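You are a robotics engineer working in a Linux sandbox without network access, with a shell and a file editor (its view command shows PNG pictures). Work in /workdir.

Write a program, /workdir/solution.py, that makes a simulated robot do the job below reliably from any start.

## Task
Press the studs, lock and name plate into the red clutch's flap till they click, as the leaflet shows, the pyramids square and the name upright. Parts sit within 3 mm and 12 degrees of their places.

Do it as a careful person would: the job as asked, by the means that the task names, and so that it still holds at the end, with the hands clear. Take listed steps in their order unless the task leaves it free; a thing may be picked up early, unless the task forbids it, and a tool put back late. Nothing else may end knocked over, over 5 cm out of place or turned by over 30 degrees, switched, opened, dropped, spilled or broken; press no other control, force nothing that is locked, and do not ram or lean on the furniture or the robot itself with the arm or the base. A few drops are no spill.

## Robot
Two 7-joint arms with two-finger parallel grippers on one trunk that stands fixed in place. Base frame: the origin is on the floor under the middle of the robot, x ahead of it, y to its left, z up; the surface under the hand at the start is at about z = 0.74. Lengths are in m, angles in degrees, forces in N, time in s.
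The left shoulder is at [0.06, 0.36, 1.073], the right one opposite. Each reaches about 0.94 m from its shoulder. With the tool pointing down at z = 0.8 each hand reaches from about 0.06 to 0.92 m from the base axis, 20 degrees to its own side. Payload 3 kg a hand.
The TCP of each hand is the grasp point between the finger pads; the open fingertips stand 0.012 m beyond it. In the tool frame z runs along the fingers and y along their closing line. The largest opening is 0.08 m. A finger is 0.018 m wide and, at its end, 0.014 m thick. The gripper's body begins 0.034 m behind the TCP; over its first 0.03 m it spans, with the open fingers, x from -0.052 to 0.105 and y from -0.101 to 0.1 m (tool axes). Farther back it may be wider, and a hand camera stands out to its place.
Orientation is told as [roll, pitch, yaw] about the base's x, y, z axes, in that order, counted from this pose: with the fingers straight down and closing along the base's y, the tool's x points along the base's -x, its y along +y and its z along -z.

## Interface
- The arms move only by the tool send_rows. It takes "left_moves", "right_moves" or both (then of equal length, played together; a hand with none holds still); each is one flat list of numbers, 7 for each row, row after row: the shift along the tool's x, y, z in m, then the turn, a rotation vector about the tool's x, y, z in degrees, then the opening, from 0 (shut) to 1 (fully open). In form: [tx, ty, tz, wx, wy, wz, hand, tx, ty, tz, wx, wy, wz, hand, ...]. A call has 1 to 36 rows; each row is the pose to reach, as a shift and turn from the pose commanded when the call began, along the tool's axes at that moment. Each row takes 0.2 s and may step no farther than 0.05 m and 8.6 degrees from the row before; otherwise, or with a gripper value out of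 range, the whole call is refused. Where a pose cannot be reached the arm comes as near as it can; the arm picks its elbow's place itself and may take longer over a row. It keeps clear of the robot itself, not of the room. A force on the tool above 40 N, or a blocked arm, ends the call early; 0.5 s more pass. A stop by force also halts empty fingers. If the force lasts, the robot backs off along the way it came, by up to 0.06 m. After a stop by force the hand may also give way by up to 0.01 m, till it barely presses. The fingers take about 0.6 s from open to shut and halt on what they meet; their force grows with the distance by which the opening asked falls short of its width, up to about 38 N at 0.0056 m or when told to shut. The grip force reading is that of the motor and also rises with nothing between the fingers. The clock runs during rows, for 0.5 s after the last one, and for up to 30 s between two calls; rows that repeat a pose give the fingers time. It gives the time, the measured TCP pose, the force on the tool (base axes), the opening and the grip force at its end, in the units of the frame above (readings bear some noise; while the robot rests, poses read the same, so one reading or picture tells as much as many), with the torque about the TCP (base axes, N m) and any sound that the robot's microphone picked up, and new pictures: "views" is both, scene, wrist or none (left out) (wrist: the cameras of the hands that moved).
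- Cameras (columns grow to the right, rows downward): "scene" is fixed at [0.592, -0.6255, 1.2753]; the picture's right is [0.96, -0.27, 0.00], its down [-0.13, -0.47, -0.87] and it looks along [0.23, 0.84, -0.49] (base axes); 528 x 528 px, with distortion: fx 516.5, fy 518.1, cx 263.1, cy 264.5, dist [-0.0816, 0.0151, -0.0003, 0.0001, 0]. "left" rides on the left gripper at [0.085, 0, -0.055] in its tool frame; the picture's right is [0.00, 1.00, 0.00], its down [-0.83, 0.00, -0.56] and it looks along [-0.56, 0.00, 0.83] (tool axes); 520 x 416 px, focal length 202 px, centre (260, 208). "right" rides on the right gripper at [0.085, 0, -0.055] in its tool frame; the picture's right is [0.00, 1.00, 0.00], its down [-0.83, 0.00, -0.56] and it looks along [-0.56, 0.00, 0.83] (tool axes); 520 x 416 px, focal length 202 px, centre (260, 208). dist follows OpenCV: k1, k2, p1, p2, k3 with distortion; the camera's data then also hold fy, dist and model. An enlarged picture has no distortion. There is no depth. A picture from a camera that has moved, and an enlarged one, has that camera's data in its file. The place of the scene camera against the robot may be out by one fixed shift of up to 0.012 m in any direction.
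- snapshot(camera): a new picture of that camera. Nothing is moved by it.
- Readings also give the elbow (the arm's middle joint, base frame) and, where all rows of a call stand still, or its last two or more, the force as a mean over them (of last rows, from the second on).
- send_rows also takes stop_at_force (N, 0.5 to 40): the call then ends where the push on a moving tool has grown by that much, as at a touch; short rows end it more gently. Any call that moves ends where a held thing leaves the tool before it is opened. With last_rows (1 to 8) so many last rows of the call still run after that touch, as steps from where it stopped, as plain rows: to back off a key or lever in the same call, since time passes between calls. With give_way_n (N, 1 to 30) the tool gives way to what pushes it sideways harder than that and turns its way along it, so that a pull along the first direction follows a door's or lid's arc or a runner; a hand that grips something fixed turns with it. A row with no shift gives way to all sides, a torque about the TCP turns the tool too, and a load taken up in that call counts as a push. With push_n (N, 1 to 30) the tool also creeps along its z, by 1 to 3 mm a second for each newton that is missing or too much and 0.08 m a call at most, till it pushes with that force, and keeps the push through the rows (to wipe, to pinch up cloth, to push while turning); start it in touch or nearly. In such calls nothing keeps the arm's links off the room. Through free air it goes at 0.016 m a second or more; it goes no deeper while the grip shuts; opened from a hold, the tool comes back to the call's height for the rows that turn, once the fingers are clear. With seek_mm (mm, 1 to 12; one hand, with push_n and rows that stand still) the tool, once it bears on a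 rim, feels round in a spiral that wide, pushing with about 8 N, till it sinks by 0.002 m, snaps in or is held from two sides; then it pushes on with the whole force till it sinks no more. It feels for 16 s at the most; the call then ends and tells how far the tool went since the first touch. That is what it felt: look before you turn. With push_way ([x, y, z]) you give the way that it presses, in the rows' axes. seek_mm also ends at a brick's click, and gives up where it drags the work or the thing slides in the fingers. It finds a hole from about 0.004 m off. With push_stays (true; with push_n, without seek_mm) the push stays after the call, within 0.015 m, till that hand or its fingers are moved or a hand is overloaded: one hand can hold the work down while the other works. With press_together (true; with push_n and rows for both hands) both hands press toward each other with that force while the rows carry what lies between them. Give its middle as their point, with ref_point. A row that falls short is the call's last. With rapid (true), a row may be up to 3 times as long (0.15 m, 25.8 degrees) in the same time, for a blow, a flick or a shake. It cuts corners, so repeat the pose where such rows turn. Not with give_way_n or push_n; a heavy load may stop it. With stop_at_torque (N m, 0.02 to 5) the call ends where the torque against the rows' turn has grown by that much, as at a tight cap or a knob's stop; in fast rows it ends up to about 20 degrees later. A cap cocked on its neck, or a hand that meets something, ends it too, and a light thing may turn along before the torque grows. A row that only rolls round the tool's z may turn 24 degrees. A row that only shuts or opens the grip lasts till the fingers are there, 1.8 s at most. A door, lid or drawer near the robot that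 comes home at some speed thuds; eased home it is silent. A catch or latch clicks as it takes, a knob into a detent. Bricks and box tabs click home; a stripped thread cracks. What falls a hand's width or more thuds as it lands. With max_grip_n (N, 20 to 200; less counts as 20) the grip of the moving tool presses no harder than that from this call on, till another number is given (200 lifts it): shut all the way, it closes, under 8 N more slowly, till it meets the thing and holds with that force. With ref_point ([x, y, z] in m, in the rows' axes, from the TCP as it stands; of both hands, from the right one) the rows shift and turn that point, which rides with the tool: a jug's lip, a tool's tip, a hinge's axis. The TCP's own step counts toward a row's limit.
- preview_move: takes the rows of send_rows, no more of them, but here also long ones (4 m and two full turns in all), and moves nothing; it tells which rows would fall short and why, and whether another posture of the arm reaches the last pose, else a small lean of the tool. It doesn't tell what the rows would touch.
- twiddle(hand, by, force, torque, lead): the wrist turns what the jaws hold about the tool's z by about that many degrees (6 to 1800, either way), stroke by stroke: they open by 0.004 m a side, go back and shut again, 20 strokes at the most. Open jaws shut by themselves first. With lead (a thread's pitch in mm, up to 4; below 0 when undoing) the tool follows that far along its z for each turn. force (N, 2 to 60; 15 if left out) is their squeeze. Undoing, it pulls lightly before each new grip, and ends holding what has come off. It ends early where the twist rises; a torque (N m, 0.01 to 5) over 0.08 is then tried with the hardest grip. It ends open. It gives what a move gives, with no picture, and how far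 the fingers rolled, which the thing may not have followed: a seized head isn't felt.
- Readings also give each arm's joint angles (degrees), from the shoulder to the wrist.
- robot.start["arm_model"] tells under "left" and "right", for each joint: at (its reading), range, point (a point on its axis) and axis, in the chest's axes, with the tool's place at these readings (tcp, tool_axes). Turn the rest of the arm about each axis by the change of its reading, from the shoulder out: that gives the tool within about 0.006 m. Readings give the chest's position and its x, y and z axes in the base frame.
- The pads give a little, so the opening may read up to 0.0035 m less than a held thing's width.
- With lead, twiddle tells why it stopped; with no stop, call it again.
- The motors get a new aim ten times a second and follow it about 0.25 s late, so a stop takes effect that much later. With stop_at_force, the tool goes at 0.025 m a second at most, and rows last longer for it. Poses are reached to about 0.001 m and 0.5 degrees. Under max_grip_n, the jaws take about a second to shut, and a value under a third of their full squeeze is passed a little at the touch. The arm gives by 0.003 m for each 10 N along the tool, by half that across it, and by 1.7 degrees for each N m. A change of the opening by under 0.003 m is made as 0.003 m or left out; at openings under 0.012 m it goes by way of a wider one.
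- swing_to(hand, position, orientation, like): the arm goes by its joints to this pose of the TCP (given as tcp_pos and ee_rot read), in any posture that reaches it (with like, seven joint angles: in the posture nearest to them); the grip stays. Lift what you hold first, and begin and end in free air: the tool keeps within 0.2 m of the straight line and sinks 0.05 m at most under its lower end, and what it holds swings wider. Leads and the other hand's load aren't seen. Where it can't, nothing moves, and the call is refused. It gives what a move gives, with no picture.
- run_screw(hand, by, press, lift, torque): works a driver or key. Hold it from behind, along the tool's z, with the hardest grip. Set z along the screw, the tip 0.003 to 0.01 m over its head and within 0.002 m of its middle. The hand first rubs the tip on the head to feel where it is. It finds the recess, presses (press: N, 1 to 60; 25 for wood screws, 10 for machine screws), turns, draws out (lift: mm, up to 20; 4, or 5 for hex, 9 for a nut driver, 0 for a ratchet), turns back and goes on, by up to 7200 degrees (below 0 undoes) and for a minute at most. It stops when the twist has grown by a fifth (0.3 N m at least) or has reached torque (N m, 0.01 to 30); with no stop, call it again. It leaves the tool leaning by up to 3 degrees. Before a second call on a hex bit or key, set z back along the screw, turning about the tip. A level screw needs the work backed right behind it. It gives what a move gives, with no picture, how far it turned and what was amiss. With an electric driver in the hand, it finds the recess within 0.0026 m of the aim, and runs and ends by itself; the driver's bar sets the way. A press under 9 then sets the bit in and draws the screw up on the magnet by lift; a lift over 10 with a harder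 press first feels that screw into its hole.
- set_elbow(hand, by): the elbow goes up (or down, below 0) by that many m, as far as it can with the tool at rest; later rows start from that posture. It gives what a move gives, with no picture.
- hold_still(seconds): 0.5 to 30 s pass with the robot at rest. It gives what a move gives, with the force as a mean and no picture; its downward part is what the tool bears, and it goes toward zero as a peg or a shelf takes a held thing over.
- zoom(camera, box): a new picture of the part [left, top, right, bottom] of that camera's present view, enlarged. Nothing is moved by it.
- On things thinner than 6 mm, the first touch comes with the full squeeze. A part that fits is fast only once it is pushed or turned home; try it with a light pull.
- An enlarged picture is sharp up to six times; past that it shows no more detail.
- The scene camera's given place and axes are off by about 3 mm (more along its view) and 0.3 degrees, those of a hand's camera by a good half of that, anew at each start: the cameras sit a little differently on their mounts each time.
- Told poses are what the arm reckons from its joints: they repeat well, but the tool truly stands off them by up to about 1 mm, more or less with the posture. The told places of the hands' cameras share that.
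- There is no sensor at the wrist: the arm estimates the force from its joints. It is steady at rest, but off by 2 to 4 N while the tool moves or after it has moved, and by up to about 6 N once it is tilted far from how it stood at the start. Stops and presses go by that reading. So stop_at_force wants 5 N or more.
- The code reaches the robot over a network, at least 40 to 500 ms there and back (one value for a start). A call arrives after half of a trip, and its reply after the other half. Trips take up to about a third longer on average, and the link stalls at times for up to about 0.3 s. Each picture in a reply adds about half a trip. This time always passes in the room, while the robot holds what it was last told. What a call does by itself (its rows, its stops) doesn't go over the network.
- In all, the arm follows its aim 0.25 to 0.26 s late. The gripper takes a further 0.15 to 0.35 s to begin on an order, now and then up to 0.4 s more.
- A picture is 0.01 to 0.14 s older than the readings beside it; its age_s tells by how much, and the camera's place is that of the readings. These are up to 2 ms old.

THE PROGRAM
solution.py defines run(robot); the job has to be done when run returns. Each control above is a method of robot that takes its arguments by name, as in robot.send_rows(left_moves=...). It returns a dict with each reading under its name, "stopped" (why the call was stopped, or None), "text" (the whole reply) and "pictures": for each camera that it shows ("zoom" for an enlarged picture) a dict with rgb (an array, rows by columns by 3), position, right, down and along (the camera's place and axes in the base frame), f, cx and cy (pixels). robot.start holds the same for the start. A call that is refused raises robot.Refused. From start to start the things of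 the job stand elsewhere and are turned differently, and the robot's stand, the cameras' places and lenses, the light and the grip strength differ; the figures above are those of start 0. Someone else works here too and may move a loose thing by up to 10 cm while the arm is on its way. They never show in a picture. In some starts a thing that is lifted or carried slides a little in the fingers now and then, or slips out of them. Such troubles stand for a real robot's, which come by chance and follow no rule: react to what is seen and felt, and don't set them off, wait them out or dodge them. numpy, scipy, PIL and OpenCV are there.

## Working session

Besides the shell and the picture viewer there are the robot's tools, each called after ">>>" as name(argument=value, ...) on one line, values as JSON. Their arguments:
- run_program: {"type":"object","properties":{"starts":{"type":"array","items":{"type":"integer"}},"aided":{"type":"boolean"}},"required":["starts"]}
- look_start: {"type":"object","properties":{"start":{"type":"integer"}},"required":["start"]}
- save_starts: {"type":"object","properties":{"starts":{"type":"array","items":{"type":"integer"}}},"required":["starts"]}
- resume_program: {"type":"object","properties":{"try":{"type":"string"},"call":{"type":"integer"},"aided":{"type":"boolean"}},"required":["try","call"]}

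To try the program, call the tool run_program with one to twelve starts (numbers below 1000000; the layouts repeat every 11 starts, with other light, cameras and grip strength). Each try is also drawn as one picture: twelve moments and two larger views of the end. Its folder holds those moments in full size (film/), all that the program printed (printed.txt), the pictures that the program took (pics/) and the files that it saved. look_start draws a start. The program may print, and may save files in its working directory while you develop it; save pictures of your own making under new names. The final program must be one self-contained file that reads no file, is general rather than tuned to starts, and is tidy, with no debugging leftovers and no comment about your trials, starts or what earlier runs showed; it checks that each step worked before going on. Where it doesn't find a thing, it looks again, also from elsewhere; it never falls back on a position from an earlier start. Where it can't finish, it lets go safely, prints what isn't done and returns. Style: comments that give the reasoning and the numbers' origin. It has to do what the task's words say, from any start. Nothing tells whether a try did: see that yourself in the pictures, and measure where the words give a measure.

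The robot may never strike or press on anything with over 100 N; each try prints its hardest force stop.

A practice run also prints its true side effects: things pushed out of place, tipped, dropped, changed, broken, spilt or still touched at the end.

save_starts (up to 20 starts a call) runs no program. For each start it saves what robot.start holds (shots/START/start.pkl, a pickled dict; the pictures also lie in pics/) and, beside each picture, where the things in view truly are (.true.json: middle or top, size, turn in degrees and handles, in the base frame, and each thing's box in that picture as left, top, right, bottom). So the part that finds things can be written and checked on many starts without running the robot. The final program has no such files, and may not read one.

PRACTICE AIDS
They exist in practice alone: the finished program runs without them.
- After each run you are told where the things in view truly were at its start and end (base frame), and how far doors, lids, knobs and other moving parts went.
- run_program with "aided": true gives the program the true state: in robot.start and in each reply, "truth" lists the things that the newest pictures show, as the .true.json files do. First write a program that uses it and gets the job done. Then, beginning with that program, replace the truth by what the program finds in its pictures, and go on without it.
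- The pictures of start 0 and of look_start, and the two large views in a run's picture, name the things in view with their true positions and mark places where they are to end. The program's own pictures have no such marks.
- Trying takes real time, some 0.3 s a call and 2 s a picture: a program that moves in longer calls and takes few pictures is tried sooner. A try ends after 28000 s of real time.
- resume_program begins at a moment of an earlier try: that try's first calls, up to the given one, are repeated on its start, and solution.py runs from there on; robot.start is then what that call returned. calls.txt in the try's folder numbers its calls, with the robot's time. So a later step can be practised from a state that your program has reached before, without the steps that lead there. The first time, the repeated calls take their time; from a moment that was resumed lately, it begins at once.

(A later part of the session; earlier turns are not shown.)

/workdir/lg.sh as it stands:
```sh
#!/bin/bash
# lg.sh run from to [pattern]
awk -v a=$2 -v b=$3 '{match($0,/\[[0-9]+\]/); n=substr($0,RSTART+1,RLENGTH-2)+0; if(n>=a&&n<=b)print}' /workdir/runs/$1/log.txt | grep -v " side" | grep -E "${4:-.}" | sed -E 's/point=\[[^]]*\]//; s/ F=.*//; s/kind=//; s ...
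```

```bash
cd /workdir; cat p5_job.py; cat devtail.py exp10.py
```

```text
# ---------------------------------------------------------------------------------- the job

CRUISE = 46 * MM    # TCP over the flap at which a carried pin clears the lock by 7 mm
HOVER = 28 * MM     # from this far over its goal a hand sees it past the fingers
PROUD = 1.2 * MM    # a part stands this high in the flap's holes till it is pressed
ENTERED = 4.8 * MM  # on the leather it would stand a whole pin high
RAILS = (0.016, 0.235)                          # the middle of the rails at either end, on the flap
CLEARING = (-0.21, 0, -FLAP_OVER_TABLE)         # the bare table in front of the mat, on the flap
VIEWS = ((0, 0), (-0.04, 0.05), (-0.04, -0.05))  # a search from aside shows what glare or a wall hid
SPARE_TRIES = 20    # for each step of the leaflet; a fallen part may take six


class Job:
    def __init__(self, robot):
        self.hands = [Hand(robot, "left"), Hand(robot, "right")]
        self.flap, self.parts = None, []
        self.places = [Place(kind, level(place)) for kind in STEPS for place in kind.places]
        self.busy = None        # the part that is being handled
        self.last_seen = None   # where to look first for a missing part
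        self.anchor = None      # where the flap was when the rails were last looked at
        self.misses = 0         # grips that have failed in a row
        self.chance = np.random.default_rng(0)      # so that a grip that failed isn't just repeated

    def open_places(self, kind):
        return [place for place in self.places if place.kind is kind and not (place.part and place.part.home)]

    def loose(self, kind):
        return [part for part in self.parts if part.kind is kind and not (part.home or part.stuck)]

    def stand_of(self, part):
        return next((place for place in self.places if place.part is part), None)

    def blocks(self, point, reach=0.15):
        """What stands near a point, but for a part at that very point."""
        blocks = [Block(self.flap * level(np.array(each[:3]) * MM), np.array(each[3:]) * MM) for each in BOARD]
        blocks += [block for part in self.parts if apart(part.pose.p, point) > 5 * MM for block in part.blocks]
        return [block for block in blocks if block.beside(point) < reach]

    # -- getting about

    def park(self, hand):
        """Back from the board and out to the hand's own side, clear of the other arm's work."""
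        y = hand.side * max(0.34, hand.side * self.flap.p[1] + 0.38)
        spot = Pose(np.array([self.flap.p[0] - 0.24, y, self.flap.p[2] + 0.14]), lean(0, TILTS[0]))
        if np.linalg.norm(hand.aim.p - spot.p) > 0.02:
            hand.travel(spot, self.flap.p[2] + CRUISE)

    def bring(self, hand, pose):
        for other in self.hands:
            if other is not hand:
                self.park(other)
        hand.travel(pose, self.flap.p[2] + CRUISE)

    def view(self, point, width=None, aside=(0, 0)):
        """A picture of a point from 0.15 m over the flap, or from so far aside of that, past the
        open fingers of the nearer hand. To look back toward the robot, the hand leans less."""
        hand = min(self.hands, key=lambda hand: apart(hand.shoulder, point))
        camera = np.array([point[0] + aside[0] - 0.015, point[1] + aside[1], self.flap.p[2] + 0.145])
        for back, tilt in itertools.product(np.arange(0, 0.3, 0.02), range(0 if aside[0] > 0 else DOWN_VIEW, -1, -8)):
            R = lean(0, tilt)
            pose = Pose(camera - back * toward(bearing(camera - hand.shoulder)) - R @ hand.mount.p, R)
            if hand.reaches(pose):
                hand.gap = FULL
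                self.bring(hand, pose)
                return hand.look(point, width)
        raise Trouble(f"no hand can look at {point.round(2)}")

    # -- finding things

    def survey(self):
        """Find the clutch from high up."""
        for x, y in ((0.66, 0.25), (0.5, 0.2), (0.6, 0.45)):
            found = []
            for hand in self.hands:
                hand.gap = FULL
                hand.travel(Pose(np.array([x, hand.side * y, TABLE + 0.26]), lean(0, DOWN_VIEW)), TABLE + 0.2)
                found.append(find_clutch(hand.look(), TABLE + FLAP_OVER_TABLE))
            if any(found):
                self.flap = max(filter(None, found), key=lambda clutch: clutch[0])[1]
                return
        raise Trouble("the clutch is not to be seen")

    def find_flap(self):
        """Set the flap's pose from its holes. Its outline alone is good to about 7 mm, which
        will do to tell that it has stayed where it was once most holes are filled."""
        free = sum(len(place.kind.pins) for place in self.places if not place.part)
        for back in (0, 0.02, -0.02):
            picture = self.view(self.flap([back, 0, 0]), 0.235)
            clutch = find_clutch(picture, self.flap.p[2])
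            if clutch:
                flap, holes = fit_flap(picture, clutch[1], 0.02)
                note("flap", picture, flap=flap, holes=len(holes))  # DEV
                if len(holes) >= np.clip(free - 3, 1, 5):
                    self.set_flap(picture, flap, np.zeros(3))
                    return
                if free < 5 and apart(clutch[1].p, self.flap.p) < 10 * MM:
                    return
                self.flap = clutch[1]
        raise Trouble("the flap's holes are not to be seen")

    def set_flap(self, picture, flap, spot):
        """Pictures tell heights poorly, so the height stays; what counts is the line of sight
        to a spot on the flap. The parts in it go along."""
        seen = flap(spot)
        self.flap = flap.moved(picture.on_level(picture.project(seen), self.flap.p[2]) - seen)
        for place in self.places:
            if place.part:
                place.part.pose = self.flap * place.on_flap.moved((0 if place.part.home else PROUD) * UP)

    def touch_flap(self):
        """Each arm errs in height by up to 1 mm and the table's height is known only roughly: too
        much for a 5 mm shoulder. So each hand touches the flap, between the rows of holes."""
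        heights = {}
        for hand in self.hands:
            R = lean(self.flap.yaw, TILTS[0])
            spot = Pose(self.flap([-0.015, hand.side * 0.07, 0]) - R @ TOE, R)
            hand.gap = 0.02
            self.bring(hand, spot.moved(12 * MM * UP))
            if not hand.feel(spot.moved(-16 * MM * UP), TOUCH):
                raise Trouble("the flap is not where it was seen")
            heights[hand] = hand.tool(TOE)[2]
            hand.glide(hand.aim.moved(12 * MM * UP))
        note("heights", seen=self.flap.p[2] * 1000, felt=np.array(list(heights.values())) * 1000)  # DEV
        self.flap.p[2] = np.mean(list(heights.values()))
        for hand, height in heights.items():
            hand.correct((self.flap.p[2] - height) * UP)

    def missing(self, kind):
        return sum(part.kind is kind for part in self.parts) < len(kind.places)

    def find_loose_parts(self):
        self.parts, self.anchor = [part for part in self.parts if self.stand_of(part)], self.flap.p.copy()
        for shift in (0, 0.05, -0.03):
            for end in (1, -1):
                picture = self.view(self.flap([RAILS[0], end * (RAILS[1] + shift), -FLAP_OVER_RAIL]), 0.235)
                for part in find_parts(picture, self.flap.p[2] - FLAP_OVER_RAIL):
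                    if all(apart(part.pose.p, known.pose.p) > 10 * MM for known in self.parts):
                        self.parts.append(part)
                note("rails", picture, count=len(self.parts))  # DEV
            if not any(map(self.missing, STEPS)):
                return

    def search(self, kind, aside):
        """Look for a missing part where it was last seen, then all over the mat and the table."""
        tour = self.flap(grid((0.04, -0.2), (0, 0.27, -0.27), [0]))
        first, checked = tour[0] if self.last_seen is None else self.last_seen, []
        for spot in [first, *sorted(tour, key=lambda spot: apart(spot, first))]:
            picture = self.view(spot, aside=aside)
            points = find_strays(picture, kind, self.parts, self.blocks(spot, 1))
            note("search", picture, kind=kind, points=np.array(points) * 1000)  # DEV
            for point in sorted(points, key=lambda point: apart(point, first)):
                if apart(point, spot) < 0.22 and all(apart(point, other) > 12 * MM for other in checked):
                    checked.append(point)
                    if self.examine(kind, point, aside):
                        return True
        return False

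    def examine(self, kind, point, aside):
        """Look at a point from above and from three sides; if the part lies there, take note of it."""
        pictures = [self.view(point, 0.12, aside)]
        points = find_strays(pictures[0], kind, self.parts, self.blocks(point))
        note("top", pictures[0], kind=kind, points=np.array(points) * 1000)  # DEV
        points = [each for each in points if apart(each, point) < 25 * MM]
        if not points:
            return False
        point = min(points, key=lambda each: apart(each, point))
        along = 0.115 if point[0] < self.flap.p[0] - 0.08 else -0.1     # the far side, if in reach
        for side in ((0, 0.115), (along, 0), (0, -0.115)):
            pictures.append(self.view(point, 0.12, side))
            note("side", pictures[-1])  # DEV
        point = triangulate(pictures, kind, point, self.parts, self.blocks(point))
        pose, fit = fit_lying(pictures, kind, point, self.blocks(point, 0.08))
        note("lying", pictures[-1], kind=kind, part=pose, point=point * 1000, tilt=angle(pose.R[:, 2], UP), fit=fit)  # DEV
        if fit < PRESENT:
            return False
        self.parts.append(Part(kind, pose, stray=True))
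        for place in self.open_places(kind):
            seat = self.flap * place.on_flap
            square = not kind.repeat or abs(wrap(pose.yaw - seat.yaw, kind.repeat)) < 20
            in_hole = np.linalg.norm(pose.p - seat.p) < 3.5 * MM and angle(pose.R[:, 2], UP) < 1
            if in_hole and square and not place.part:
                place.part = self.parts[-1] = Part(kind, seat.moved(PROUD * UP))
        return True

    # -- one carry

    def take(self, part, leg):
        """Grip a part where it is."""
        hand, kind = leg.hand, part.kind
        self.busy, self.last_seen, self.misses = part, part.pose.p, self.misses + 1
        hand.gap = leg.width + WIDE
        self.bring(hand, (part.pose * leg.grip).moved(HOVER * UP))
        picture = hand.look(part.pose.p, 0.1)
        seen, fit = fit_near(picture, kind, part.pose, yaw=0 if self.stand_of(part) else 10)
        note("take", picture, kind=kind, part=seen, was=part.pose, fit=fit)  # DEV
        if fit > PRESENT and part.stray:    # its height is unsure too: shift it across the line of sight
            ray = part.pose.p - picture.camera.p
            part.pose = seen.moved(ray * (ray @ (part.pose.p - seen.p)) / (ray @ ray))
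        elif fit > PRESENT:
            part.pose = seen
        elif not part.stray:    # a lying part may show poorly from one side
            raise Trouble(f"the {kind.name} is not where it was")
        if leg.play < WIDE:
            hand.grip(leg.width + leg.play)
        hand.feel(part.pose * leg.grip, 2 * TOUCH, 4 * MM)
        note("down", at=(hand.tool.p - (part.pose * leg.grip).p) * 1000, stopped=bool(hand.stopped), lean=np.degrees(np.arcsin(hand.tool.R[2, 0])), toe=hand.tool(TOE) * 1000, f=WATCH[0].last[hand.name + "_contact_force"], tq=hand.tool.R.T @ WATCH[0].last[hand.name + "_torque"] * 10, q=hand.joints)  # DEV
        if not hand.at(part.pose * leg.grip):
            raise Trouble(f"the fingers met something on the way to the {kind.name}")
        hand.clicked = False
        hand.grip(0)
        # The pads give by 1.3 mm. A part on its way to the table may turn between them.
        note("gripped", hand.look(hand.tool.p, 0.1), kind=kind, part=part.pose, opening=hand.opening * 1000, width=leg.width * 1000)  # DEV
        if (abs(hand.opening + 1.3 * MM - leg.width) > 2 * MM) if leg.place else hand.opening < 3 * MM:
            raise Trouble(f"the fingers did not close on the {kind.name}")
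        self.misses = 0

    def lift(self, part, hand):
        """Draw the gripped part straight out; the fingers have centred it between them."""
        if self.stand_of(part):
            self.stand_of(part).part = None
        hand.load = hand.tool.inverse() * part.pose
        hand.load.p[1] -= hand.load(CORE)[1]
        hand.aim = Pose(hand.tool.p, hand.aim.R)
        hand.glide(hand.aim.moved(12 * MM * UP), pace=6 * MM)

    def give(self, part, leg):
        """Set the held part's pins into the holes of the leg's place."""
        hand, kind, place = leg.hand, part.kind, leg.place

        def tool_at(rise):
            seat = self.flap * place.on_flap
            R = lean(seat.yaw + leg.heading, leg.tilt)
            return Pose(seat.p + rise * UP - R @ hand.load.p, R)

        def height():
            return hand.tool(hand.load.p)[2] - self.flap.p[2]

        for back in (-6 * MM, 0, 6 * MM):     # so that the part doesn't hide its holes
            aside = -(kind.half[0] + back) * toward(self.flap.yaw + leg.heading)
            self.bring(hand, tool_at(HOVER + 2 * MM).moved(aside))
            picture = hand.look(hand.tool(hand.load.p + [0.01, 0, 0]), 0.12)
            flap, holes = fit_flap(picture, self.flap, 10 * MM)     # each press may shift the loose clutch
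            note("give", picture, kind=kind, part=Pose(hand.tool(hand.load.p), flap.R), flap=flap, holes=len(holes), held=hand.load.p)  # DEV
            if not holes:
                continue
            self.set_flap(picture, flap, place.on_flap.p)
            hand.glide(tool_at(PIN + 3 * MM), pace=10 * MM)
            hand.feel(tool_at(-3 * MM), TOUCH)
            note("touch", at=(hand.tool(hand.load.p) - self.flap(place.on_flap.p)) * 1000, stopped=bool(hand.stopped))  # DEV
            if height() > 2.5 * PROUD:      # a pin that only rubs in its hole goes on at a second touch
                hand.feel(tool_at(-3 * MM), TOUCH)
                note("touch2", at=(hand.tool(hand.load.p) - self.flap(place.on_flap.p)) * 1000, stopped=bool(hand.stopped))  # DEV
            if height() > ENTERED:
                hand.send([hand.aim] * 5, push_n=9, push_way=[float(v) for v in hand.aim.R.T @ -UP], seek_mm=4)
                hand.aim = hand.tool
                note("seek", at=(hand.tool(hand.load.p) - self.flap(place.on_flap.p)) * 1000)  # DEV
            if height() < ENTERED or hand.clicked:
                hand.load, place.part = None, part
                part.pose, part.stray = self.flap * place.on_flap.moved(PROUD * UP), False
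                return
        raise Trouble(f"the {kind.name} did not find its hole")

    def press(self, place, hand):
        """The stretched arm is stiffer along itself than upward, so a press straight down would
        also shove the clutch away: aim a little toward the shoulder. Each new press is firmer."""
        way = -UP - 0.05 * toward(bearing(hand.tool.p - hand.shoulder))
        before = hand.tool.p  # DEV
        hand.feel(hand.aim.moved(30 * MM * way), min(34, place.kind.press + 5 * place.presses), 2.5 * MM)
        note("press", moved=(hand.tool.p - before) * 1000, click=hand.clicked, force=True)  # DEV
        place.part.home, place.presses, self.last_seen = hand.clicked, place.presses + 1, place.part.pose.p
        if not hand.clicked:    # it may stand askew beside its hole
            raise Trouble(f"the {place.kind.name} did not click")

    def let_go(self, hand, play=NARROW):
        """Open by little, as the neighbours are close, and rise with no load on the part."""
        hand.aim, hand.load = hand.tool, None
        hand.grip(min(FULL, hand.opening + 1.3 * MM + play))
        hand.glide(hand.aim.moved(12 * MM * UP), pace=6 * MM)

    def lay_down(self, part, hand, tilt):
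        """Put the held part on the table. Turned sideways, the arm allows the hand every lean."""
        spot = self.flap(CLEARING)
        R = lean(bearing(spot - hand.shoulder) + 70 * hand.side, tilt)
        lowest = (np.vstack([hand_points(0.02), hand.load(part.kind.points)]) @ R[2]).min()
        down = Pose(spot - R @ hand.load(CORE) * [1, 1, 0] - lowest * UP, R)
        self.bring(hand, down.moved(10 * MM * UP))
        hand.feel(down.moved(-8 * MM * UP), TOUCH)
        note("laid", at=(hand.tool.p - down.p) * 1000, stopped=bool(hand.stopped))  # DEV
        self.let_go(hand, 14 * MM)
        self.last_seen = spot

    def drag(self, part, hand, tool, shift):
        """After the touch, 2 mm more press with about 5 N, and can't sink far if the part escapes."""
        self.busy, self.last_seen, self.misses = part, part.pose.p + shift, 0
        hand.gap = MM
        self.bring(hand, tool.moved(10 * MM * UP))
        if hand.feel(tool.moved(-4 * MM * UP), TOUCH):
            note("drag", hand.look(hand.tool.p, 0.1), at=(hand.tool.p - tool.p) * 1000, shift=shift * 1000, hand=hand.name, off=angle(tool.R[:, 2], -UP))  # DEV
            pressed = hand.aim.moved(-2 * MM * UP)
            hand.send([pressed] + steps_between(pressed, pressed.moved(shift), 3 * MM), stop_at_force=4 * TOUCH)
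            note("dragged", hand.look(hand.tool.p, 0.1), at=(hand.tool.p - tool.p) * 1000, stopped=bool(hand.stopped), force=True)  # DEV
        hand.glide(hand.aim.moved(12 * MM * UP), pace=6 * MM)
        self.forget()

    def forget(self):
        """The part that was being handled has to be found anew."""
        if self.busy and not self.busy.home:
            if self.stand_of(self.busy):
                self.stand_of(self.busy).part = None
            self.parts.remove(self.busy)
        self.busy = None

    # -- the steps

    def carry(self, kind):
        """Bring one part of a kind home, or else to where that can be done from."""
        planner = Planner(self, kind)
        part, legs = planner.next_route()
        if part.stray and (self.misses > 1 or not all(legs)) and (way := planner.drag(part)):
            self.drag(part, *way)
            return
        if not all(legs):
            part.stuck = True
            print(f"The fingers can't get at the {kind.name} at {part.pose.p.round(3)}.")
            return
        for leg in legs:
            note("LEG", kind=kind, hand=leg.hand.name, out=leg.hand.outward(part.pose * leg.grip), grip=leg.grip.p * 1000, off=angle((part.pose * leg.grip).R[:, 2], -UP), play=leg.play * 1000, tilt=float(leg.tilt), give=leg.heading, to=leg.place and leg.place.on_flap.p[:2] * 1000, cost=leg.cost)  # DEV
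            self.take(part, leg)
            if not leg.place:
                self.lift(part, leg.hand)
                self.lay_down(part, leg.hand, leg.tilt)
                self.forget()
                return
            if leg.place.part is not part:
                self.lift(part, leg.hand)
                self.give(part, leg)
            if leg is legs[-1]:
                self.press(leg.place, leg.hand)
            self.let_go(leg.hand)
        self.busy = None

    def free_hands(self):
        """After trouble: put down what is still carried, open, and rise."""
        for hand in self.hands:
            hand.aim = hand.tool
            if hand.load:
                self.lay_down(self.busy, hand, TILTS[0])
            elif hand.gap == 0:
                self.last_seen = hand.tool.p
                self.let_go(hand, SNUG)
        self.forget()

    def take_stock(self):
        """After trouble: see whether the clutch, and the rails with it, are where they were.
        The clutch alone has 3 mm of play between its corner blocks."""
        try:
            self.find_flap()
        except Trouble:
            height = self.flap.p[2]
            self.survey()
            self.flap.p[2] = height
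            self.find_flap()
        if apart(self.anchor, self.flap.p) > 3 * MM:
            self.find_loose_parts()

    def complete(self, kind):
        """One step of the leaflet."""
        upset = False
        for _ in range(len(kind.places) + SPARE_TRIES):
            try:
                if upset:
                    self.free_hands()
                    self.take_stock()
                    upset = False
                if not self.open_places(kind):
                    return
                if self.missing(kind) and not any(self.search(kind, aside) for aside in VIEWS):
                    print(f"A {kind.name} is nowhere to be seen.")
                if not self.loose(kind) or any(place.presses > 4 for place in self.open_places(kind)):
                    break
                self.carry(kind)
            except Trouble as trouble:
                print(f"Trying again, as {trouble}.")
                note("trouble", text=True, what=str(trouble))  # DEV
                upset = True
        raise Trouble(f"not every {kind.name} has clicked home")

    def inspect(self):
        """A last look at every part. The task allows 3 mm and 12 degrees."""
        picture = self.view(self.flap.p, 0.235)
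        seats = [self.flap * place.on_flap for place in self.places]
        fits = [fit_near(picture, place.kind, seat, 6 * MM, 20) for place, seat in zip(self.places, seats)]
        shift = np.median([pose.p - seat.p for (pose, _), seat in zip(fits, seats)], axis=0)
        note("end", picture, off=np.array([apart(pose.p, seat.p + shift) for (pose, _), seat in zip(fits, seats)]) * 1000, yaw=np.array([wrap(pose.yaw - seat.yaw) for (pose, _), seat in zip(fits, seats)]))  # DEV
        for place, seat, (pose, fit) in zip(self.places, seats, fits):
            off = apart(pose.p, seat.p + shift) > 3 * MM or abs(wrap(pose.yaw - seat.yaw)) > 12
            if fit < PRESENT or off or (place.kind is NAME and not reads_upright(picture, pose)):
                print(f"The {place.kind.name} at {seat.p[:2].round(3)} clicked, but doesn't look right.")

    def prepare(self):
        for _ in range(3):
            try:
                self.survey()
                for hand in self.hands:
                    hand.calibrate()
                self.find_flap()
                self.touch_flap()
                self.find_loose_parts()
                return
            except Trouble as trouble:
                print(f"Trying again, as {trouble}.")
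        raise Trouble("the clutch could not be measured")

    def work(self):
        self.prepare()
        for kind in STEPS:
            self.complete(kind)
        self.inspect()

    def finish(self):
        if self.flap:
            self.free_hands()
            for hand in self.hands:
                self.park(hand)


def run(robot):
    robot = watched(robot)  # DEV
    job = Job(robot)
    for stage in (job.work, job.finish):
        try:
            stage()
        except Trouble as trouble:
            print(f"Stopped, as {trouble}.")
    left = [f"{len(job.open_places(kind))} x {kind.name}" for kind in STEPS if job.open_places(kind)]
    print("Not done: " + ", ".join(left) + "." if left else "All parts have clicked home.")
    robot.save()  # DEV


# ---- development logging
import pickle
np.set_printoptions(precision=1, suppress=True, linewidth=220)
LOG, WATCH, TEXT = [], [], []


def say(*a):
    TEXT.append(" ".join(str(x) for x in a))
    open("log.txt", "a").write(TEXT[-1] + "\n")


class watched:
    def __init__(s, robot):
        s.robot, s.start, s.Refused, s.truth, s.calls, s.last, s.shot = robot, robot.start, robot.Refused, [], 0, robot.start, None
        WATCH[:] = [s]

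    def __getattr__(s, name):
        def call(**kw):
            r = getattr(s.robot, name)(**kw)
            s.calls += 1
            if r.get("pictures"):
                s.truth = r.get("truth", [])
                s.shot = list(r["pictures"].values())[0]
            if "time" in r and name not in ("zoom", "snapshot"):
                s.last = r
                open("q.txt", "a").write(f"{s.calls} {name} " + " | ".join(f"{r[h + '_tcp_pos']} {r[h + '_ee_rot']} {r[h + '_joint angles']}" for h in ("left", "right")) + "\n")
                extra = [l for l in r["text"].split("\n") if not l.startswith(("left_", "right_", "time", "chest", "left joints", "right joints", "stops so far"))
                         and "changed by as much as was asked" not in l and l != "heard: snap"]
                if extra:
                    say(f"   [{s.calls}] {r['time']}", extra)
            return r
        return call

    def save(s):
        pickle.dump(LOG, open("log.pkl", "wb"))


def note(tag, picture=None, **kw):
    w = WATCH[0]
    out, rec = [], dict(tag=tag, call=w.calls, time=w.last["time"])
    for k, v in kw.items():
        if k == "text":
            continue
        if k == "force":
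            out.append(f"F={w.last['left_contact_force']},{w.last['right_contact_force']}")
            continue
        if isinstance(v, Kind):
            v = v.name
        if isinstance(v, Pose):
            rec[k] = (v.p, v.R)
            out.append(f"{k}={v.p * 1000}/{wrap(v.yaw):.1f}")
            continue
        rec[k] = v
        out.append(f"{k}={v * 1000 if k == 'held' else round(float(v), 2) if isinstance(v, float) else v}".replace("\n", ""))
    if picture is not None:
        shot = {k: v for k, v in w.shot.items() if k != "rgb"}
        shot["jpg"] = cv2.imencode(".jpg", w.shot["rgb"][..., ::-1], [cv2.IMWRITE_JPEG_QUALITY, 97, cv2.IMWRITE_JPEG_SAMPLING_FACTOR, cv2.IMWRITE_JPEG_SAMPLING_FACTOR_444])[1]
        mount = picture.tool.inverse() * picture.camera
        rec.update(shot=shot, tool=(picture.tool.p, picture.tool.R), mount=(mount.p, mount.R), opening=picture.opening, truth=w.truth)
        if "part" in kw and w.truth:
            T = [t for t in w.truth if t["name"] == kw["kind"].name]
            if T:
                t = min(T, key=lambda t: np.linalg.norm(np.array(t["centre"]) - kw["part"].p))
                base = np.array([*t["centre"][:2], t["foot_top_z"][0] + PIN])
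                if t["tilt"] > 10:
                    base = np.array(t["centre"]) - kw["part"].R[:, 2] * (kw["kind"].height - PIN) / 2
                out.append(f"TRUE-part={(base - kw['part'].p) * 1000} yaw {t['yaw']} tilt {t['tilt']}")
        if "flap" in kw and w.truth:
            for t in w.truth:
                if t["name"] == "box clutch":
                    out.append(f"TRUE-flap={(np.array([t['centre'][0] + .009, t['centre'][1], t['foot_top_z'][1]]) - kw['flap'].p) * 1000} yaw {t['yaw']}")
    LOG.append(rec)
    rec["q"] = [w.last[h + "_joint angles"] for h in ("left", "right")]
    say(f"[{w.calls}] {w.last['time']} {tag}", *out)


# practice only: let go of each part once, somewhere on its way, to exercise the recovery
import os, re
NUMBER = int(re.findall(r"start(\d+)", os.getcwd())[-1])
RNG = np.random.default_rng(NUMBER)
ONLY = [[CONE], [NAME, LOCK], [DOME], [PYRAMID]][NUMBER % 4] if not 200 <= NUMBER < 300 else STEPS
_give, _lay = Job.give, Job.lay_down


def give(self, part, leg):
    hand = leg.hand
    if not getattr(part, "born", False) and part in FIRST:
        FIRST.remove(part)
        top = Pose(np.r_[hand.aim.p[:2], self.flap.p[2] + CRUISE], hand.aim.R)
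        f = RNG.choice([0, 0.03, 0.1, 0.3, 0.6, 0.9]) if NUMBER < 8 else RNG.random() ** 1.5
        goal = self.flap(leg.place.on_flap.p + [0, 0, CRUISE])
        hand.glide(top)
        if NUMBER >= 300:
            end = np.sign(part.pose.p[1] - self.flap.p[1])
            spot = self.flap([RNG.uniform(-0.045, 0.03), end * (0.102 + part.kind.half[1]), 0.008])
            low = Pose(spot - hand.aim.R @ hand.load.p, hand.aim.R)
            hand.glide(low.moved(0.02 * UP), low)
            self.misses = 2
        elif f:
            hand.glide(top.moved(f * (goal - top.p) + [*RNG.normal(size=2) * 0.003, 0]))
        note("DROP", kind=part.kind, f=float(f), at=hand.tool.p * 1000)
        hand.gap = hand.opening + 0.008
        if NUMBER < 300 and NUMBER // 4 % 2:
            hand.send(steps_between(hand.aim, Pose(goal, hand.aim.R), 0.03)[:4] + [])
        else:
            hand.send([hand.aim])
        hand.gap = 0
        hand.send([hand.aim])
    return _give(self, part, leg)


def work(self):
    self.prepare()
    FIRST[:] = [part for part in self.parts if not 200 <= NUMBER < 300 or RNG.random() < 0.3]
    if ONLY[0] is NAME:
        FIRST[:] = [part for part in FIRST if part.kind is not CONE]
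        self.complete(CONE)
    for kind in ONLY:
        try:
            self.complete(kind)
        except Trouble as t:
            print("FAILED", t)
            self.free_hands()


FIRST = []
SPARE_TRIES = SPARE_TRIES if 200 <= NUMBER < 300 else 30
Job.give, Job.work = give, work
```

```bash
cd /workdir; cat runs/038_start53/printed.txt; W=230 ./lg.sh 038_start53 0 9999 | tail -n 70
```

```text
Trying again, as the part slipped out of the right hand.
Trying again, as the fingers did not close on the name plate.
The fingers can't get at the name plate at [ 0.8 -0.2  0.8].
FAILED not every name plate has clicked home
Trying again, as the part slipped out of the right hand.
Not done: 1 x name plate, 4 x dome stud, 4 x pyramid stud.
[9] 17.9 flap flap=[794.4 21.4 790.5]/0.1 holes=15 TRUE-flap=[ 0.6 0.6 -0.5] yaw -90.0
[17] 36.0 heights seen=791.0 felt=[790.4 790.6]
[20] 41.9 rails count=7
[23] 48.2 rails count=13
[23] 48.2 LEG cone stud hand=left out=-0.13 grip=[ 2.3 -0.2 15.9] off=20.0 play=8.0 tilt=20.0 give=-30 to=[ 0. -63.5] cost=6.0
[26] 55.2 take cone stud part=[851.8 292.6 764. ]/0.0 was=[851.2 292.6 764. ]/0.0 fit=0.97 TRUE-part=[-0.8 0.4 -0. ] yaw -90.0 tilt 0
[27] 58.7 down at=[-0.3 -0.1 -0.4] stopped=False lean=20.1 toe=[849.6 292.7 765.1] f=[-0.8, -2.2, 1.1] tq=[ 2.3 -0.3 -0. ] q=[-9.1, 62.3, 18.0, 74.1, -29.6, 27.3, -163.9]
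[29] 60.0 gripped cone stud part=[851.8 292.6 764. ]/0.0 opening=12.2 width=14.0 TRUE-part=[-0.8 0.4 -0. ] yaw -90.0 tilt 0
[32] 65.2 give cone stud part=[793.3 -41.3 820.5]/0.1 flap=[793.9 21. 789.9]/0.1 holes=4 held=[-7.3 0. 13.9] TRUE-part=[-0.3 1.3 0.5] yaw -115.0 tilt 0 TRUE-flap=[1.1 1. 0.1] yaw -90.0
[34] 69.2 touch at=[0.1 0.6 1.1] stopped=True
[35] 71.8 press moved=[ 0.2 -0.1 -2.2] click=True
[37] 74.4 LEG cone stud hand=left out=1.35 grip=[ 2.3 -0.4 15.9] off=20.0 play=8.0 tilt=20.0 give=-20 to=[ 0. 63.5] cost=6.0
[39] 77.8 take cone stud part=[852. 199.9 764. ]/0.0 was=[851.5 201.1 764. ]/0.0 fit=0.94 TRUE-part=[-1. 1.1 -0. ] yaw -90.0 tilt 0
[40] 80.5 down at=[-0.6 0.4 -0.4] stopped=False lean=19.8 toe=[849.4 200.6 765.2] f=[-0.1, -2.1, -0.2] tq=[ 1.9 -0.5 -0.3] q=[-2.3, 65.2, 19.3, 68.5, -30.8, 30.8, -162.3]
[42] 81.9 gripped cone stud part=[852. 199.9 764. ]/0.0 opening=12.6 width=14.0 TRUE-part=[-1. 1.1 -0. ] yaw -89.0 tilt 2
[45] 85.9 give cone stud part=[793.4 84.7 820.3]/-0.1 flap=[794.4 21.4 790.9]/-0.1 holes=6 held=[-6.9 0. 14.3] TRUE-part=[-1.4 0.3 -0.3] yaw -99.0 tilt 2 TRUE-flap=[ 0.6 0.6 -0.9] yaw -90.0
[47] 89.9 touch at=[0.4 0.1 1.1] stopped=True
[48] 92.6 press moved=[ 0.1 0. -2.6] click=True
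[50] 95.5 LEG cone stud hand=left out=-1.86 grip=[ 2.3 -0.4 15.9] off=20.0 play=8.0 tilt=20.0 give=-25 to=[0. 0.] cost=6.0
[52] 98.4 take cone stud part=[851.6 246.6 764. ]/0.0 was=[851.6 246.9 764. ]/0.0 fit=0.91 TRUE-part=[-0.6 0.4 -0. ] yaw -90.0 tilt 0
[53] 100.9 down at=[ 0.2 0.1 -1. ] stopped=False lean=19.8 toe=[849.8 247. 764.6] f=[-0.2, -1.1, 0.5] tq=[1.8 0.7 0.1] q=[-7.6, 64.1, 21.2, 71.5, -32.0, 29.5, -165.3]
[55] 102.3 gripped cone stud part=[851.6 246.6 764. ]/0.0 opening=12.6 width=14.0 TRUE-part=[-0.6 0.4 -0. ] yaw -90.0 tilt 0
[58] 107.0 give cone stud part=[792.8 22. 820.1]/0.1 flap=[793.5 21.8 790.4]/0.1 holes=6 held=[-7.5 -0. 13.3] TRUE-part=[ 0.2 0. -0.1] yaw -105.0 tilt 0 TRUE-flap=[ 0.5 0.2 -0.4] yaw -90.0
[60] 111.2 touch at=[-0.1 -0.1 1.5] stopped=True
[61] 113.7 press moved=[ 0.2 0.2 -2.2] click=True
[63] 116.5 LEG name plate hand=right out=7.79 grip=[ 0.6 0. 16.1] off=23.0 play=8.0 tilt=23.0 give=0 to=[31. 0.] cost=7.46
[67] 124.6 take name plate part=[ 852.1 -253.4 764. ]/-0.2 was=[ 851.3 -253.3 764. ]/-0.1 fit=2.76 TRUE-part=[-1.1 0.4 -0. ] yaw -90.0 tilt 0
[68] 127.2 down at=[-0.8 0.7 0.4] stopped=False lean=23.1 toe=[ 848.3 -252.7 765.9] f=[-2.0, 0.2, 2.4] tq=[-0.2 2. 1.8] q=[3.1, 60.1, 5.5, 76.4, -18.5, 21.5, -159.1]
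[70] 129.1 gripped name plate part=[ 852.1 -253.4 764. ]/-0.2 opening=50.7 width=52.0 TRUE-part=[-1.1 1.4 -0. ] yaw -90.0 tilt 0
[73] 133.2 DROP name plate f=0.0 at=[ 849.6 -250.6 836.6]
[75] 136.7 trouble what=the part slipped out of the right hand
[80] 145.8 flap flap=[793.5 21.8 790.4]/0.2 holes=12 TRUE-flap=[ 0.5 0.2 -0.4] yaw -90.0
[83] 152.2 search name plate points=[[ 832.6 -207. 758. ]]
[85] 153.9 top name plate points=[[ 833.5 -204.1 758. ]]
[91] 160.1 lying name plate part=[ 834. -205.5 771.5]/7.4 tilt=88.19 fit=0.81 TRUE-part=[ -0.5 1.4 -11.4] yaw -83.0 tilt 90
[91] 160.1 LEG name plate hand=right out=184.86 grip=[5.8 0.8 9.3] off=33.95 play=8.0 tilt=50.0 give=0 to=None cost=12.9
[93] 196.7 take name plate part=[ 828.9 -200. 771.5]/7.4 was=[ 834. -205.5 771.5]/7.4 fit=0.57 TRUE-part=[ 4.6 -4.1 -11.4] yaw -83.0 tilt 90
[94] 199.5 down at=[-0.5 -0.3 -0.5] stopped=False lean=-32.3 toe=[ 837.4 -199.2 770.7] f=[-1.9, -0.6, 0.9] tq=[ 2. -1.3 1.4] q=[12.1, 57.6, 3.6, 86.1, 37.5, 3.1, -27.5]
[96] 201.0 gripped name plate part=[ 832.9 -199.5 770.2]/7.4 opening=0.0 width=52.8 TRUE-part=[ 4.6 -3.6 -12.2] yaw -81.0 tilt 53
[96] 201.0 trouble what=the fingers did not close on the name plate
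[102] 214.8 flap flap=[793.5 22. 790.8]/0.3 holes=12 TRUE-flap=[ 0.5 0. -0.8] yaw -90.0
[105] 221.0 search name plate points=[[ 837.5 -205.3 758. ] [ 842.6 -86.3 758. ]]
[107] 222.5 top name plate points=[[ 836.9 -204.8 758. ]]
[113] 228.8 lying name plate part=[ 838.6 -203.1 758.3]/9.2 tilt=52.82 fit=2.32 TRUE-part=[-1. 0. 0.] yaw -81.0 tilt 53
[113] 228.8 LEG turn lock hand=right out=13.78 grip=[ 1.4 0. 15.9] off=20.0 play=8.0 tilt=20.0 give=0 to=[-31. 0.] cost=6.77
[115] 261.5 take turn lock part=[ 852.2 -166.9 764. ]/-0.0 was=[ 851.1 -167.1 764. ]/-0.1 fit=3.01 TRUE-part=[-1.2 -0.1 -0. ] yaw -89.0 tilt 0
[116] 264.4 down at=[-0. -0.3 0.3] stopped=False lean=19.9 toe=[ 849.1 -167.2 765.9] f=[-0.6, 0.3, 2.2] tq=[-1. -2.3 2.4] q=[8.1, 65.0, 8.6, 65.7, -21.6, 31.4, -153.1]
[118] 266.0 gripped turn lock part=[ 852.2 -166.9 764. ]/-0.0 opening=40.7 width=42.0 TRUE-part=[-0.2 -0.1 -0. ] yaw -90.0 tilt 0
[121] 271.4 DROP turn lock f=0.9 at=[768.5 4.9 836.3]
[123] 274.2 trouble what=the part slipped out of the right hand
[128] 283.9 flap flap=[793.6 22. 790.5]/0.2 holes=10 TRUE-flap=[ 0.4 0. -0.5] yaw -90.0
[130] 285.5 search turn lock points=[[764.6 14.2 797. ] [850.3 184.8 758. ]]
[132] 287.0 top turn lock points=[[764.3 14.7 797. ]]
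[138] 293.3 lying turn lock part=[763.8 14.5 795.8]/0.1 tilt=0.0 fit=3.02 TRUE-part=[-0.8 0.5 0.2] yaw -90.0 tilt 0
[138] 293.3 LEG turn lock hand=left out=206.2 grip=[-1.4 0. 9.9] off=11.0 play=8.0 tilt=20.0 give=0 to=None cost=2.84
[140] 329.9 take turn lock part=[763.7 14.3 795.8]/1.4 was=[763.8 14.5 795.8]/0.1 fit=2.62 TRUE-part=[-0.7 0.7 0.2] yaw -90.0 tilt 0
[141] 332.6 down at=[-0.1 0.4 -0.2] stopped=False lean=-11.3 toe=[773.4 15. 795.4] f=[-0.6, -0.8, 0.8] tq=[-0.9 -1.1 -2.3] q=[27.7, 57.6, -1.0, 71.6, -7.1, 41.2, 33.2]
[143] 334.4 gripped turn lock part=[763.8 14.3 795.8]/1.4 opening=41.1 width=41.8 TRUE-part=[-0.8 0.7 0.2] yaw -90.0 tilt 0
[146] 344.5 laid at=[ 0.1 -0. -0.1] stopped=True
[150] 349.9 search turn lock points=[[584.6 21.4 746. ]]
[152] 351.4 top turn lock points=[[584.5 21. 746. ]]
[158] 357.8 lying turn lock part=[585. 21.7 744.6]/-143.8 tilt=26.06 fit=2.79 TRUE-part=[0.1 0.5 0.4] yaw 126.0 tilt 27
[158] 357.8 LEG turn lock hand=right out=179.86 grip=[ 1.4 0. 15.9] off=6.38 play=8.0 tilt=20.0 give=0 to=[-31. 0.] cost=7.76
[161] 378.6 take turn lock part=[584.9 22.4 744.6]/-143.8 was=[585. 21.7 744.6]/-143.8 fit=3.18 TRUE-part=[ 0.2 -0.1 0.4] yaw 126.0 tilt 27
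[162] 381.1 down at=[0.4 0.5 0.3] stopped=False lean=-6.0 toe=[586.8 24.1 747.7] f=[-1.2, 0.5, 3.0] tq=[ 1.2 -0.5 0.7] q=[33.3, 42.5, 2.7, 108.4, -10.3, 23.4, 8.1]
[164] 382.9 gripped turn lock part=[584.7 22.3 744.8]/-143.8 opening=40.7 width=42.0 TRUE-part=[ 0.3 -0. 1.3] yaw 126.0 tilt 27
[167] 390.2 give turn lock part=[757. 21.8 819.4]/0.2 flap=[793.9 22.3 790.7]/0.2 holes=4 held=[-6. 0. 14.6] TRUE-part=[-1. 0.2 0.6] yaw -91.0 tilt 2 TRUE-flap=[ 0.1 -0.3 -0.7] yaw -90.0
[169] 394.2 touch at=[0.5 0.1 1. ] stopped=True
[170] 397.2 press moved=[-0.1 -0.3 -2.6] click=True
```

```bash
cd /workdir; cat t12.py; cat t20.py; python3 t12.py 038_start53 83 114
```

```text
import sys
from tools import *
run=sys.argv[1]; a,b=int(sys.argv[2]),int(sys.argv[3]); tags=sys.argv[4].split(',') if len(sys.argv)>4 else None
L=[r for r in logs(run) if 'shot' in r and a<=r['call']<=b and (not tags or r['tag'] in tags)]
mont([label(r['shot']['rgb'],f"{r['call']} {r['tag']}") for r in L],min(4,len(L)),'v/m.png',0.9 if len(L)<=8 else 0.7)
exec(open('lib.py').read().replace("    return max(map(refined, seeds), key=lambda pair: pair[1])","    res=list(map(refined,seeds)); DBG[:]=[(round(angle(s.R[:,2],UP)),round(angle(p.R[:,2],UP)),round(float(f),2),p) for s,(p,f) in zip(seeds,res)]; print([(*d[:3],(d[3](CORE)*1000).round().tolist()) for d in DBG]); return max(res,key=lambda pair:pair[1])")) if False else None
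import re
src="\n".join(l for f in ('p1_kit','p2_vision') for l in open(f+'.py').read().split("\n"))
exec(open('lib.py').read())
DBG=[]
exec(src[src.index("def fit_pose"):src.index("def fit_near")].replace("    return max(map(refined, seeds), key=lambda pair: pair[1])","    res=list(map(refined,seeds)); DBG[:]=[(round(angle(s.R[:,2],UP)),round(angle(p.R[:,2],UP)),round(float(f),2),p) for s,(p,f) in zip(seeds,res)]; print([(*d[:3],(d[3](CORE)*1000).round().tolist()) for d in DBG]); return max(res,key=lambda pair:pair[1])"))
out=[]
for a in sys.argv[1:]:
    run,call=a.split(':'); call=int(call); L=logs(run)
    i=[k for k,r in enumerate(L) if r['tag']=='lying' and r['call']==call][0]; r=L[i]; kind=KIND[r['kind']]
    P=[pic(x) for x in L[i-4:i]]; flap=Pose(*[x for x in L[:i] if x['tag']=='flap'][-1]['flap'])
    _,job,stray=setup(L[i-4],flap)
    point=min(L[i-4]['points']/1000,key=lambda q:apart(q,r['part'][0]))
    point=triangulate(P,kind,point,job.parts,job.blocks(point))
    pose,fit=fit_lying(P,kind,point,job.blocks(point,.08))
    print(a,point*1000,[d[:3] for d in DBG],'core',pose(CORE)*1000, 'true',stray[0]*1000)
    for p in P:
        S=Sight(p,kind,point); im=cv2.resize((np.clip((np.dstack([p.sample(p.rgb[...,k],S.corner+S.step*np.moveaxis(np.mgrid[:S.size,:S.size][::-1],0,-1)) for k in range(3)]))/255,0,1)**.5*255).astype(np.uint8),None,fx=3,fy=3)
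        _,y,x,_=S.lines(pose)
        for u,v in zip(x,y): cv2.circle(im,(int(u*3),int(v*3)),1,(0,255,0),-1)
        out.append(im)
mont(out,4,'v/m.png',0.8)
```

View /workdir/v/m.png

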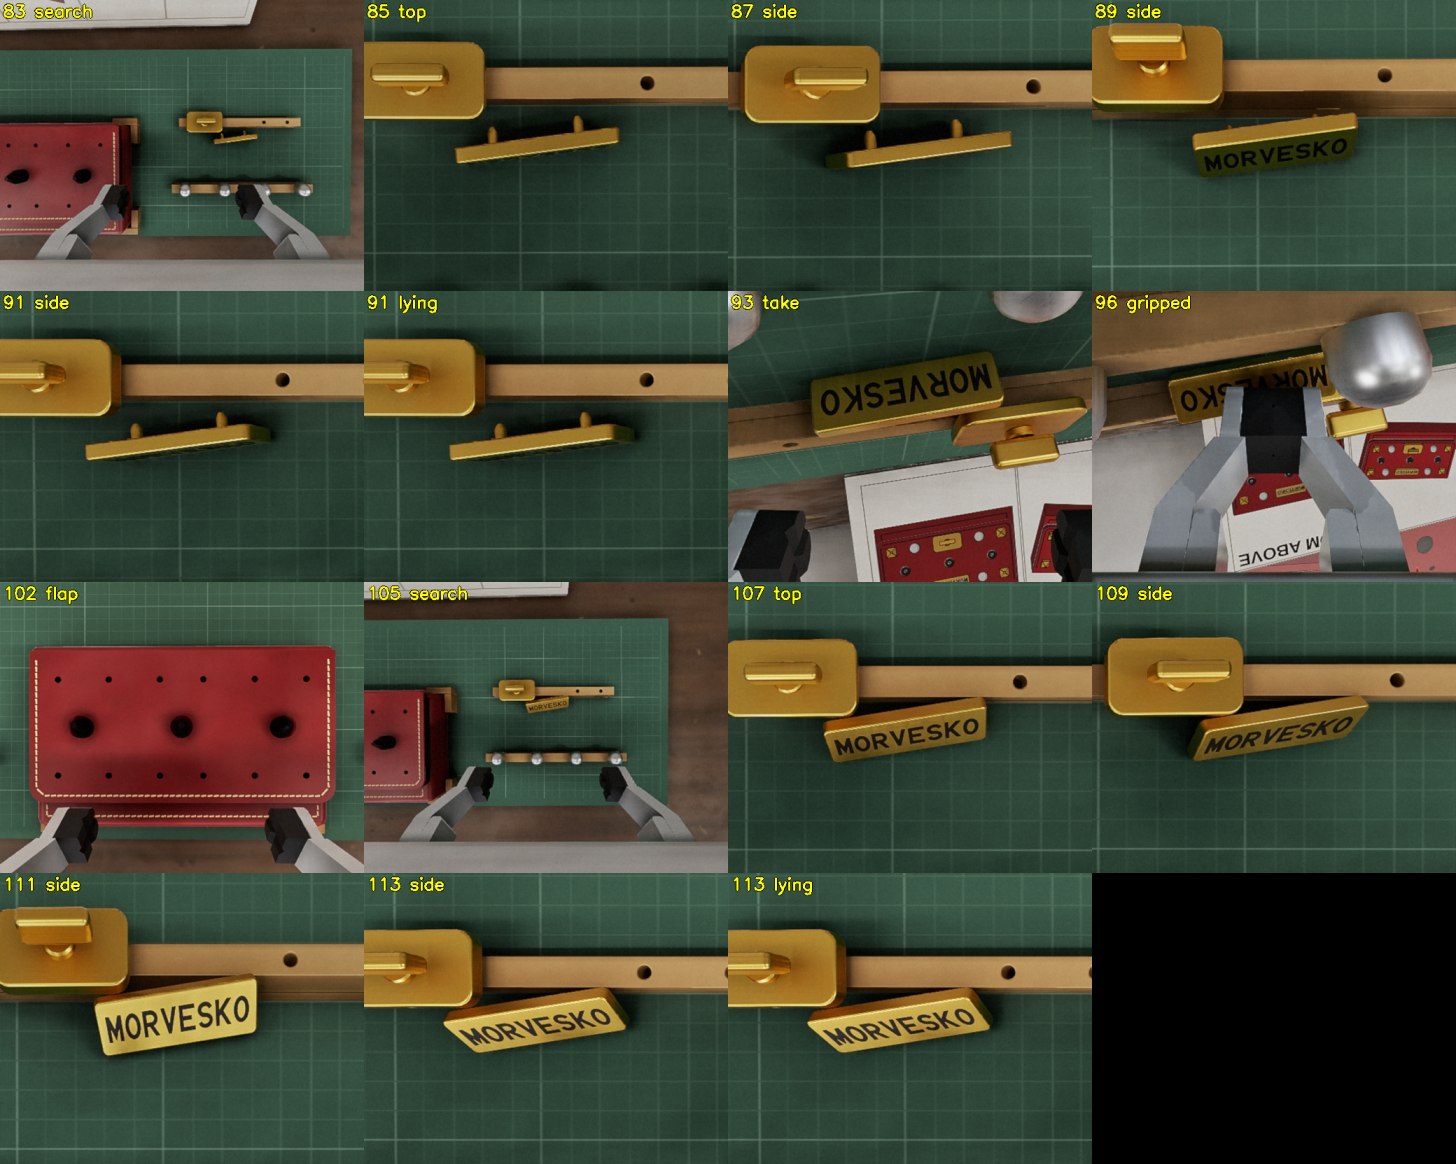

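```bash
cd /workdir; OMP_NUM_THREADS=1 python3 t20.py 038_start53:91; cat lib.py tools.py | head -120
```

```text
[(90, 88, 0.81, [832.0, -206.0, 771.0]), (90, 90, 0.67, [832.0, -205.0, 772.0]), (62, 63, 0.58, [838.0, -198.0, 769.0]), (90, 76, 0.56, [838.0, -198.0, 770.0]), (66, 74, 0.58, [833.0, -205.0, 770.0]), (90, 79, 0.39, [838.0, -198.0, 769.0]), (46, 45, 0.35, [837.0, -200.0, 770.0])]
038_start53:91 [ 832.  -204.3  775. ] [(90, 88, 0.81), (90, 90, 0.67), (62, 63, 0.58), (90, 76, 0.56), (66, 74, 0.58), (90, 79, 0.39), (46, 45, 0.35)] core [ 831.7 -206.   771.3] true [ 834. -204.  760.]
import re,pickle,time,sys
exec("\n".join(l for f in ('p1_kit','p2_vision','p3_arm','p4_plan','p5_job') for l in open(f+'.py').read().split("\n") if not l.endswith('# DEV')))
np.set_printoptions(precision=1,suppress=True,linewidth=200)
class R0: start=pickle.load(open('shots/0/start.pkl','rb'))
def world(yc):
    job=Job(R0); job.flap=level([.795,yc,.7908]); z=.7643
    job.parts=[Part(PYRAMID,level([.771,yc+y,z])) for y in (.166,.212,.258,.304)]+[Part(DOME,level([.771,yc-y,z])) for y in (.166,.212,.258,.304)]
    job.parts+=[Part(CONE,level([.851,yc+y,z])) for y in (.179,.225,.271)]+[Part(LOCK,level([.851,yc-.189,z])),Part(NAME,level([.851,yc-.275,z]))]
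    return job
def step(job,kind,show=False):
    t=time.time(); part,legs=Planner(job,kind).next_route()
    if show: print(f"{kind.name:12s} {time.time()-t:.1f}s",part.pose.p*1000,[(l.hand.name,l.tilt,round(bearing(l.grip.R[:,0])),l.heading,l.place and (l.place.on_flap.p[:2]*1000).tolist(),round(float(l.cost),1)) for l in legs])
    place=legs[-1].place; place.part=part; part.home=True; part.pose=job.flap*place.on_flap; part.stray=False
from tools import logs, mont, label
import glob,os
def pic(r): return Picture(r['shot'],Pose(*r['tool']),Pose(*r['mount']),r['opening'])
KIND={k.name:k for k in STEPS}
def cases(names):
    for d in sorted(glob.glob('runs/0[2-9][0-9]_start*/log.pkl')):
        run=d.split('/')[1]
        if int(run[:3])<24: continue
        L=logs(run); flap=None; known={}
        for r in L:
            if r['tag']=='flap': flap=Pose(*r['flap'])
            if r['tag'] in('search','top') and r['kind'] in names and r.get('truth'):
                yield run,r,flap
def setup(r,flap):
    kind=KIND[r['kind']]; job=world(flap.p[1]); job.flap=flap; parts=[]; stray=[]
    for t in r['truth']:
        if t['name'] in KIND:
            k=KIND[t['name']]; c=np.array(t['centre']); base=c-(k.height-PIN)/2*UP
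            onrail=any(apart(p.pose.p,c)<.007 and p.kind is k for p in job.parts) and abs(base[2]-.764)<.002
            inflap=abs(base[2]-.7905)<.0025
            if t['tilt']<12 and (onrail or inflap): parts.append(Part(k,level(base)))
            elif k is kind: stray.append(c)
    parts+=[p for p in job.parts if all(apart(p.pose.p,q.pose.p)>.01 for q in parts) and not pic(r).shows(p.pose.p[None]).all()]
    job.parts=parts
    return kind,job,stray
import json, numpy as np, cv2
from PIL import Image
def load(path):
    c=json.load(open(path.replace('.png','.json')))
    c={k:(np.array(v) if isinstance(v,list) else v) for k,v in c.items()}
    c['rgb']=np.array(Image.open(path).convert('RGB')); return c
def onplane(c,uv,z):
    uv=np.asarray(uv,float)
    d=c['along']+((uv[...,:1]-c['cx'])*c['right']+(uv[...,1:]-c['cy'])*c['down'])/c['f']
    return c['position']+d*((z-c['position'][2])/d[...,2:])
import pickle
def data(s): return pickle.load(open(f'/workdir/runs/009_start{s}/data.pkl','rb'))
def mont(ims,cols,out,scale=1):
    ims=[cv2.resize(i,None,fx=scale,fy=scale,interpolation=cv2.INTER_AREA) if scale!=1 else i for i in ims]
    ims=[np.dstack([i]*3) if i.ndim==2 else i for i in ims]
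    h=max(i.shape[0] for i in ims); w=max(i.shape[1] for i in ims); rows=-(-len(ims)//cols)
    M=np.zeros((h*rows,w*cols,3),np.uint8)
    for k,i in enumerate(ims): M[k//cols*h:k//cols*h+i.shape[0],k%cols*w:k%cols*w+i.shape[1]]=i
    Image.fromarray(M).save(out)
def logs(run):
    L=pickle.load(open(f'/workdir/runs/{run}/log.pkl','rb'))
    for r in L:
        if 'shot' in r: r['shot']['rgb']=cv2.imdecode(r['shot']['jpg'],1)[...,::-1].copy()
    return L
def label(im,t):
    im=im.copy(); cv2.putText(im,t,(4,24),0,0.8,(0,0,0),4); cv2.putText(im,t,(4,24),0,0.8,(255,255,0),2); return im
```

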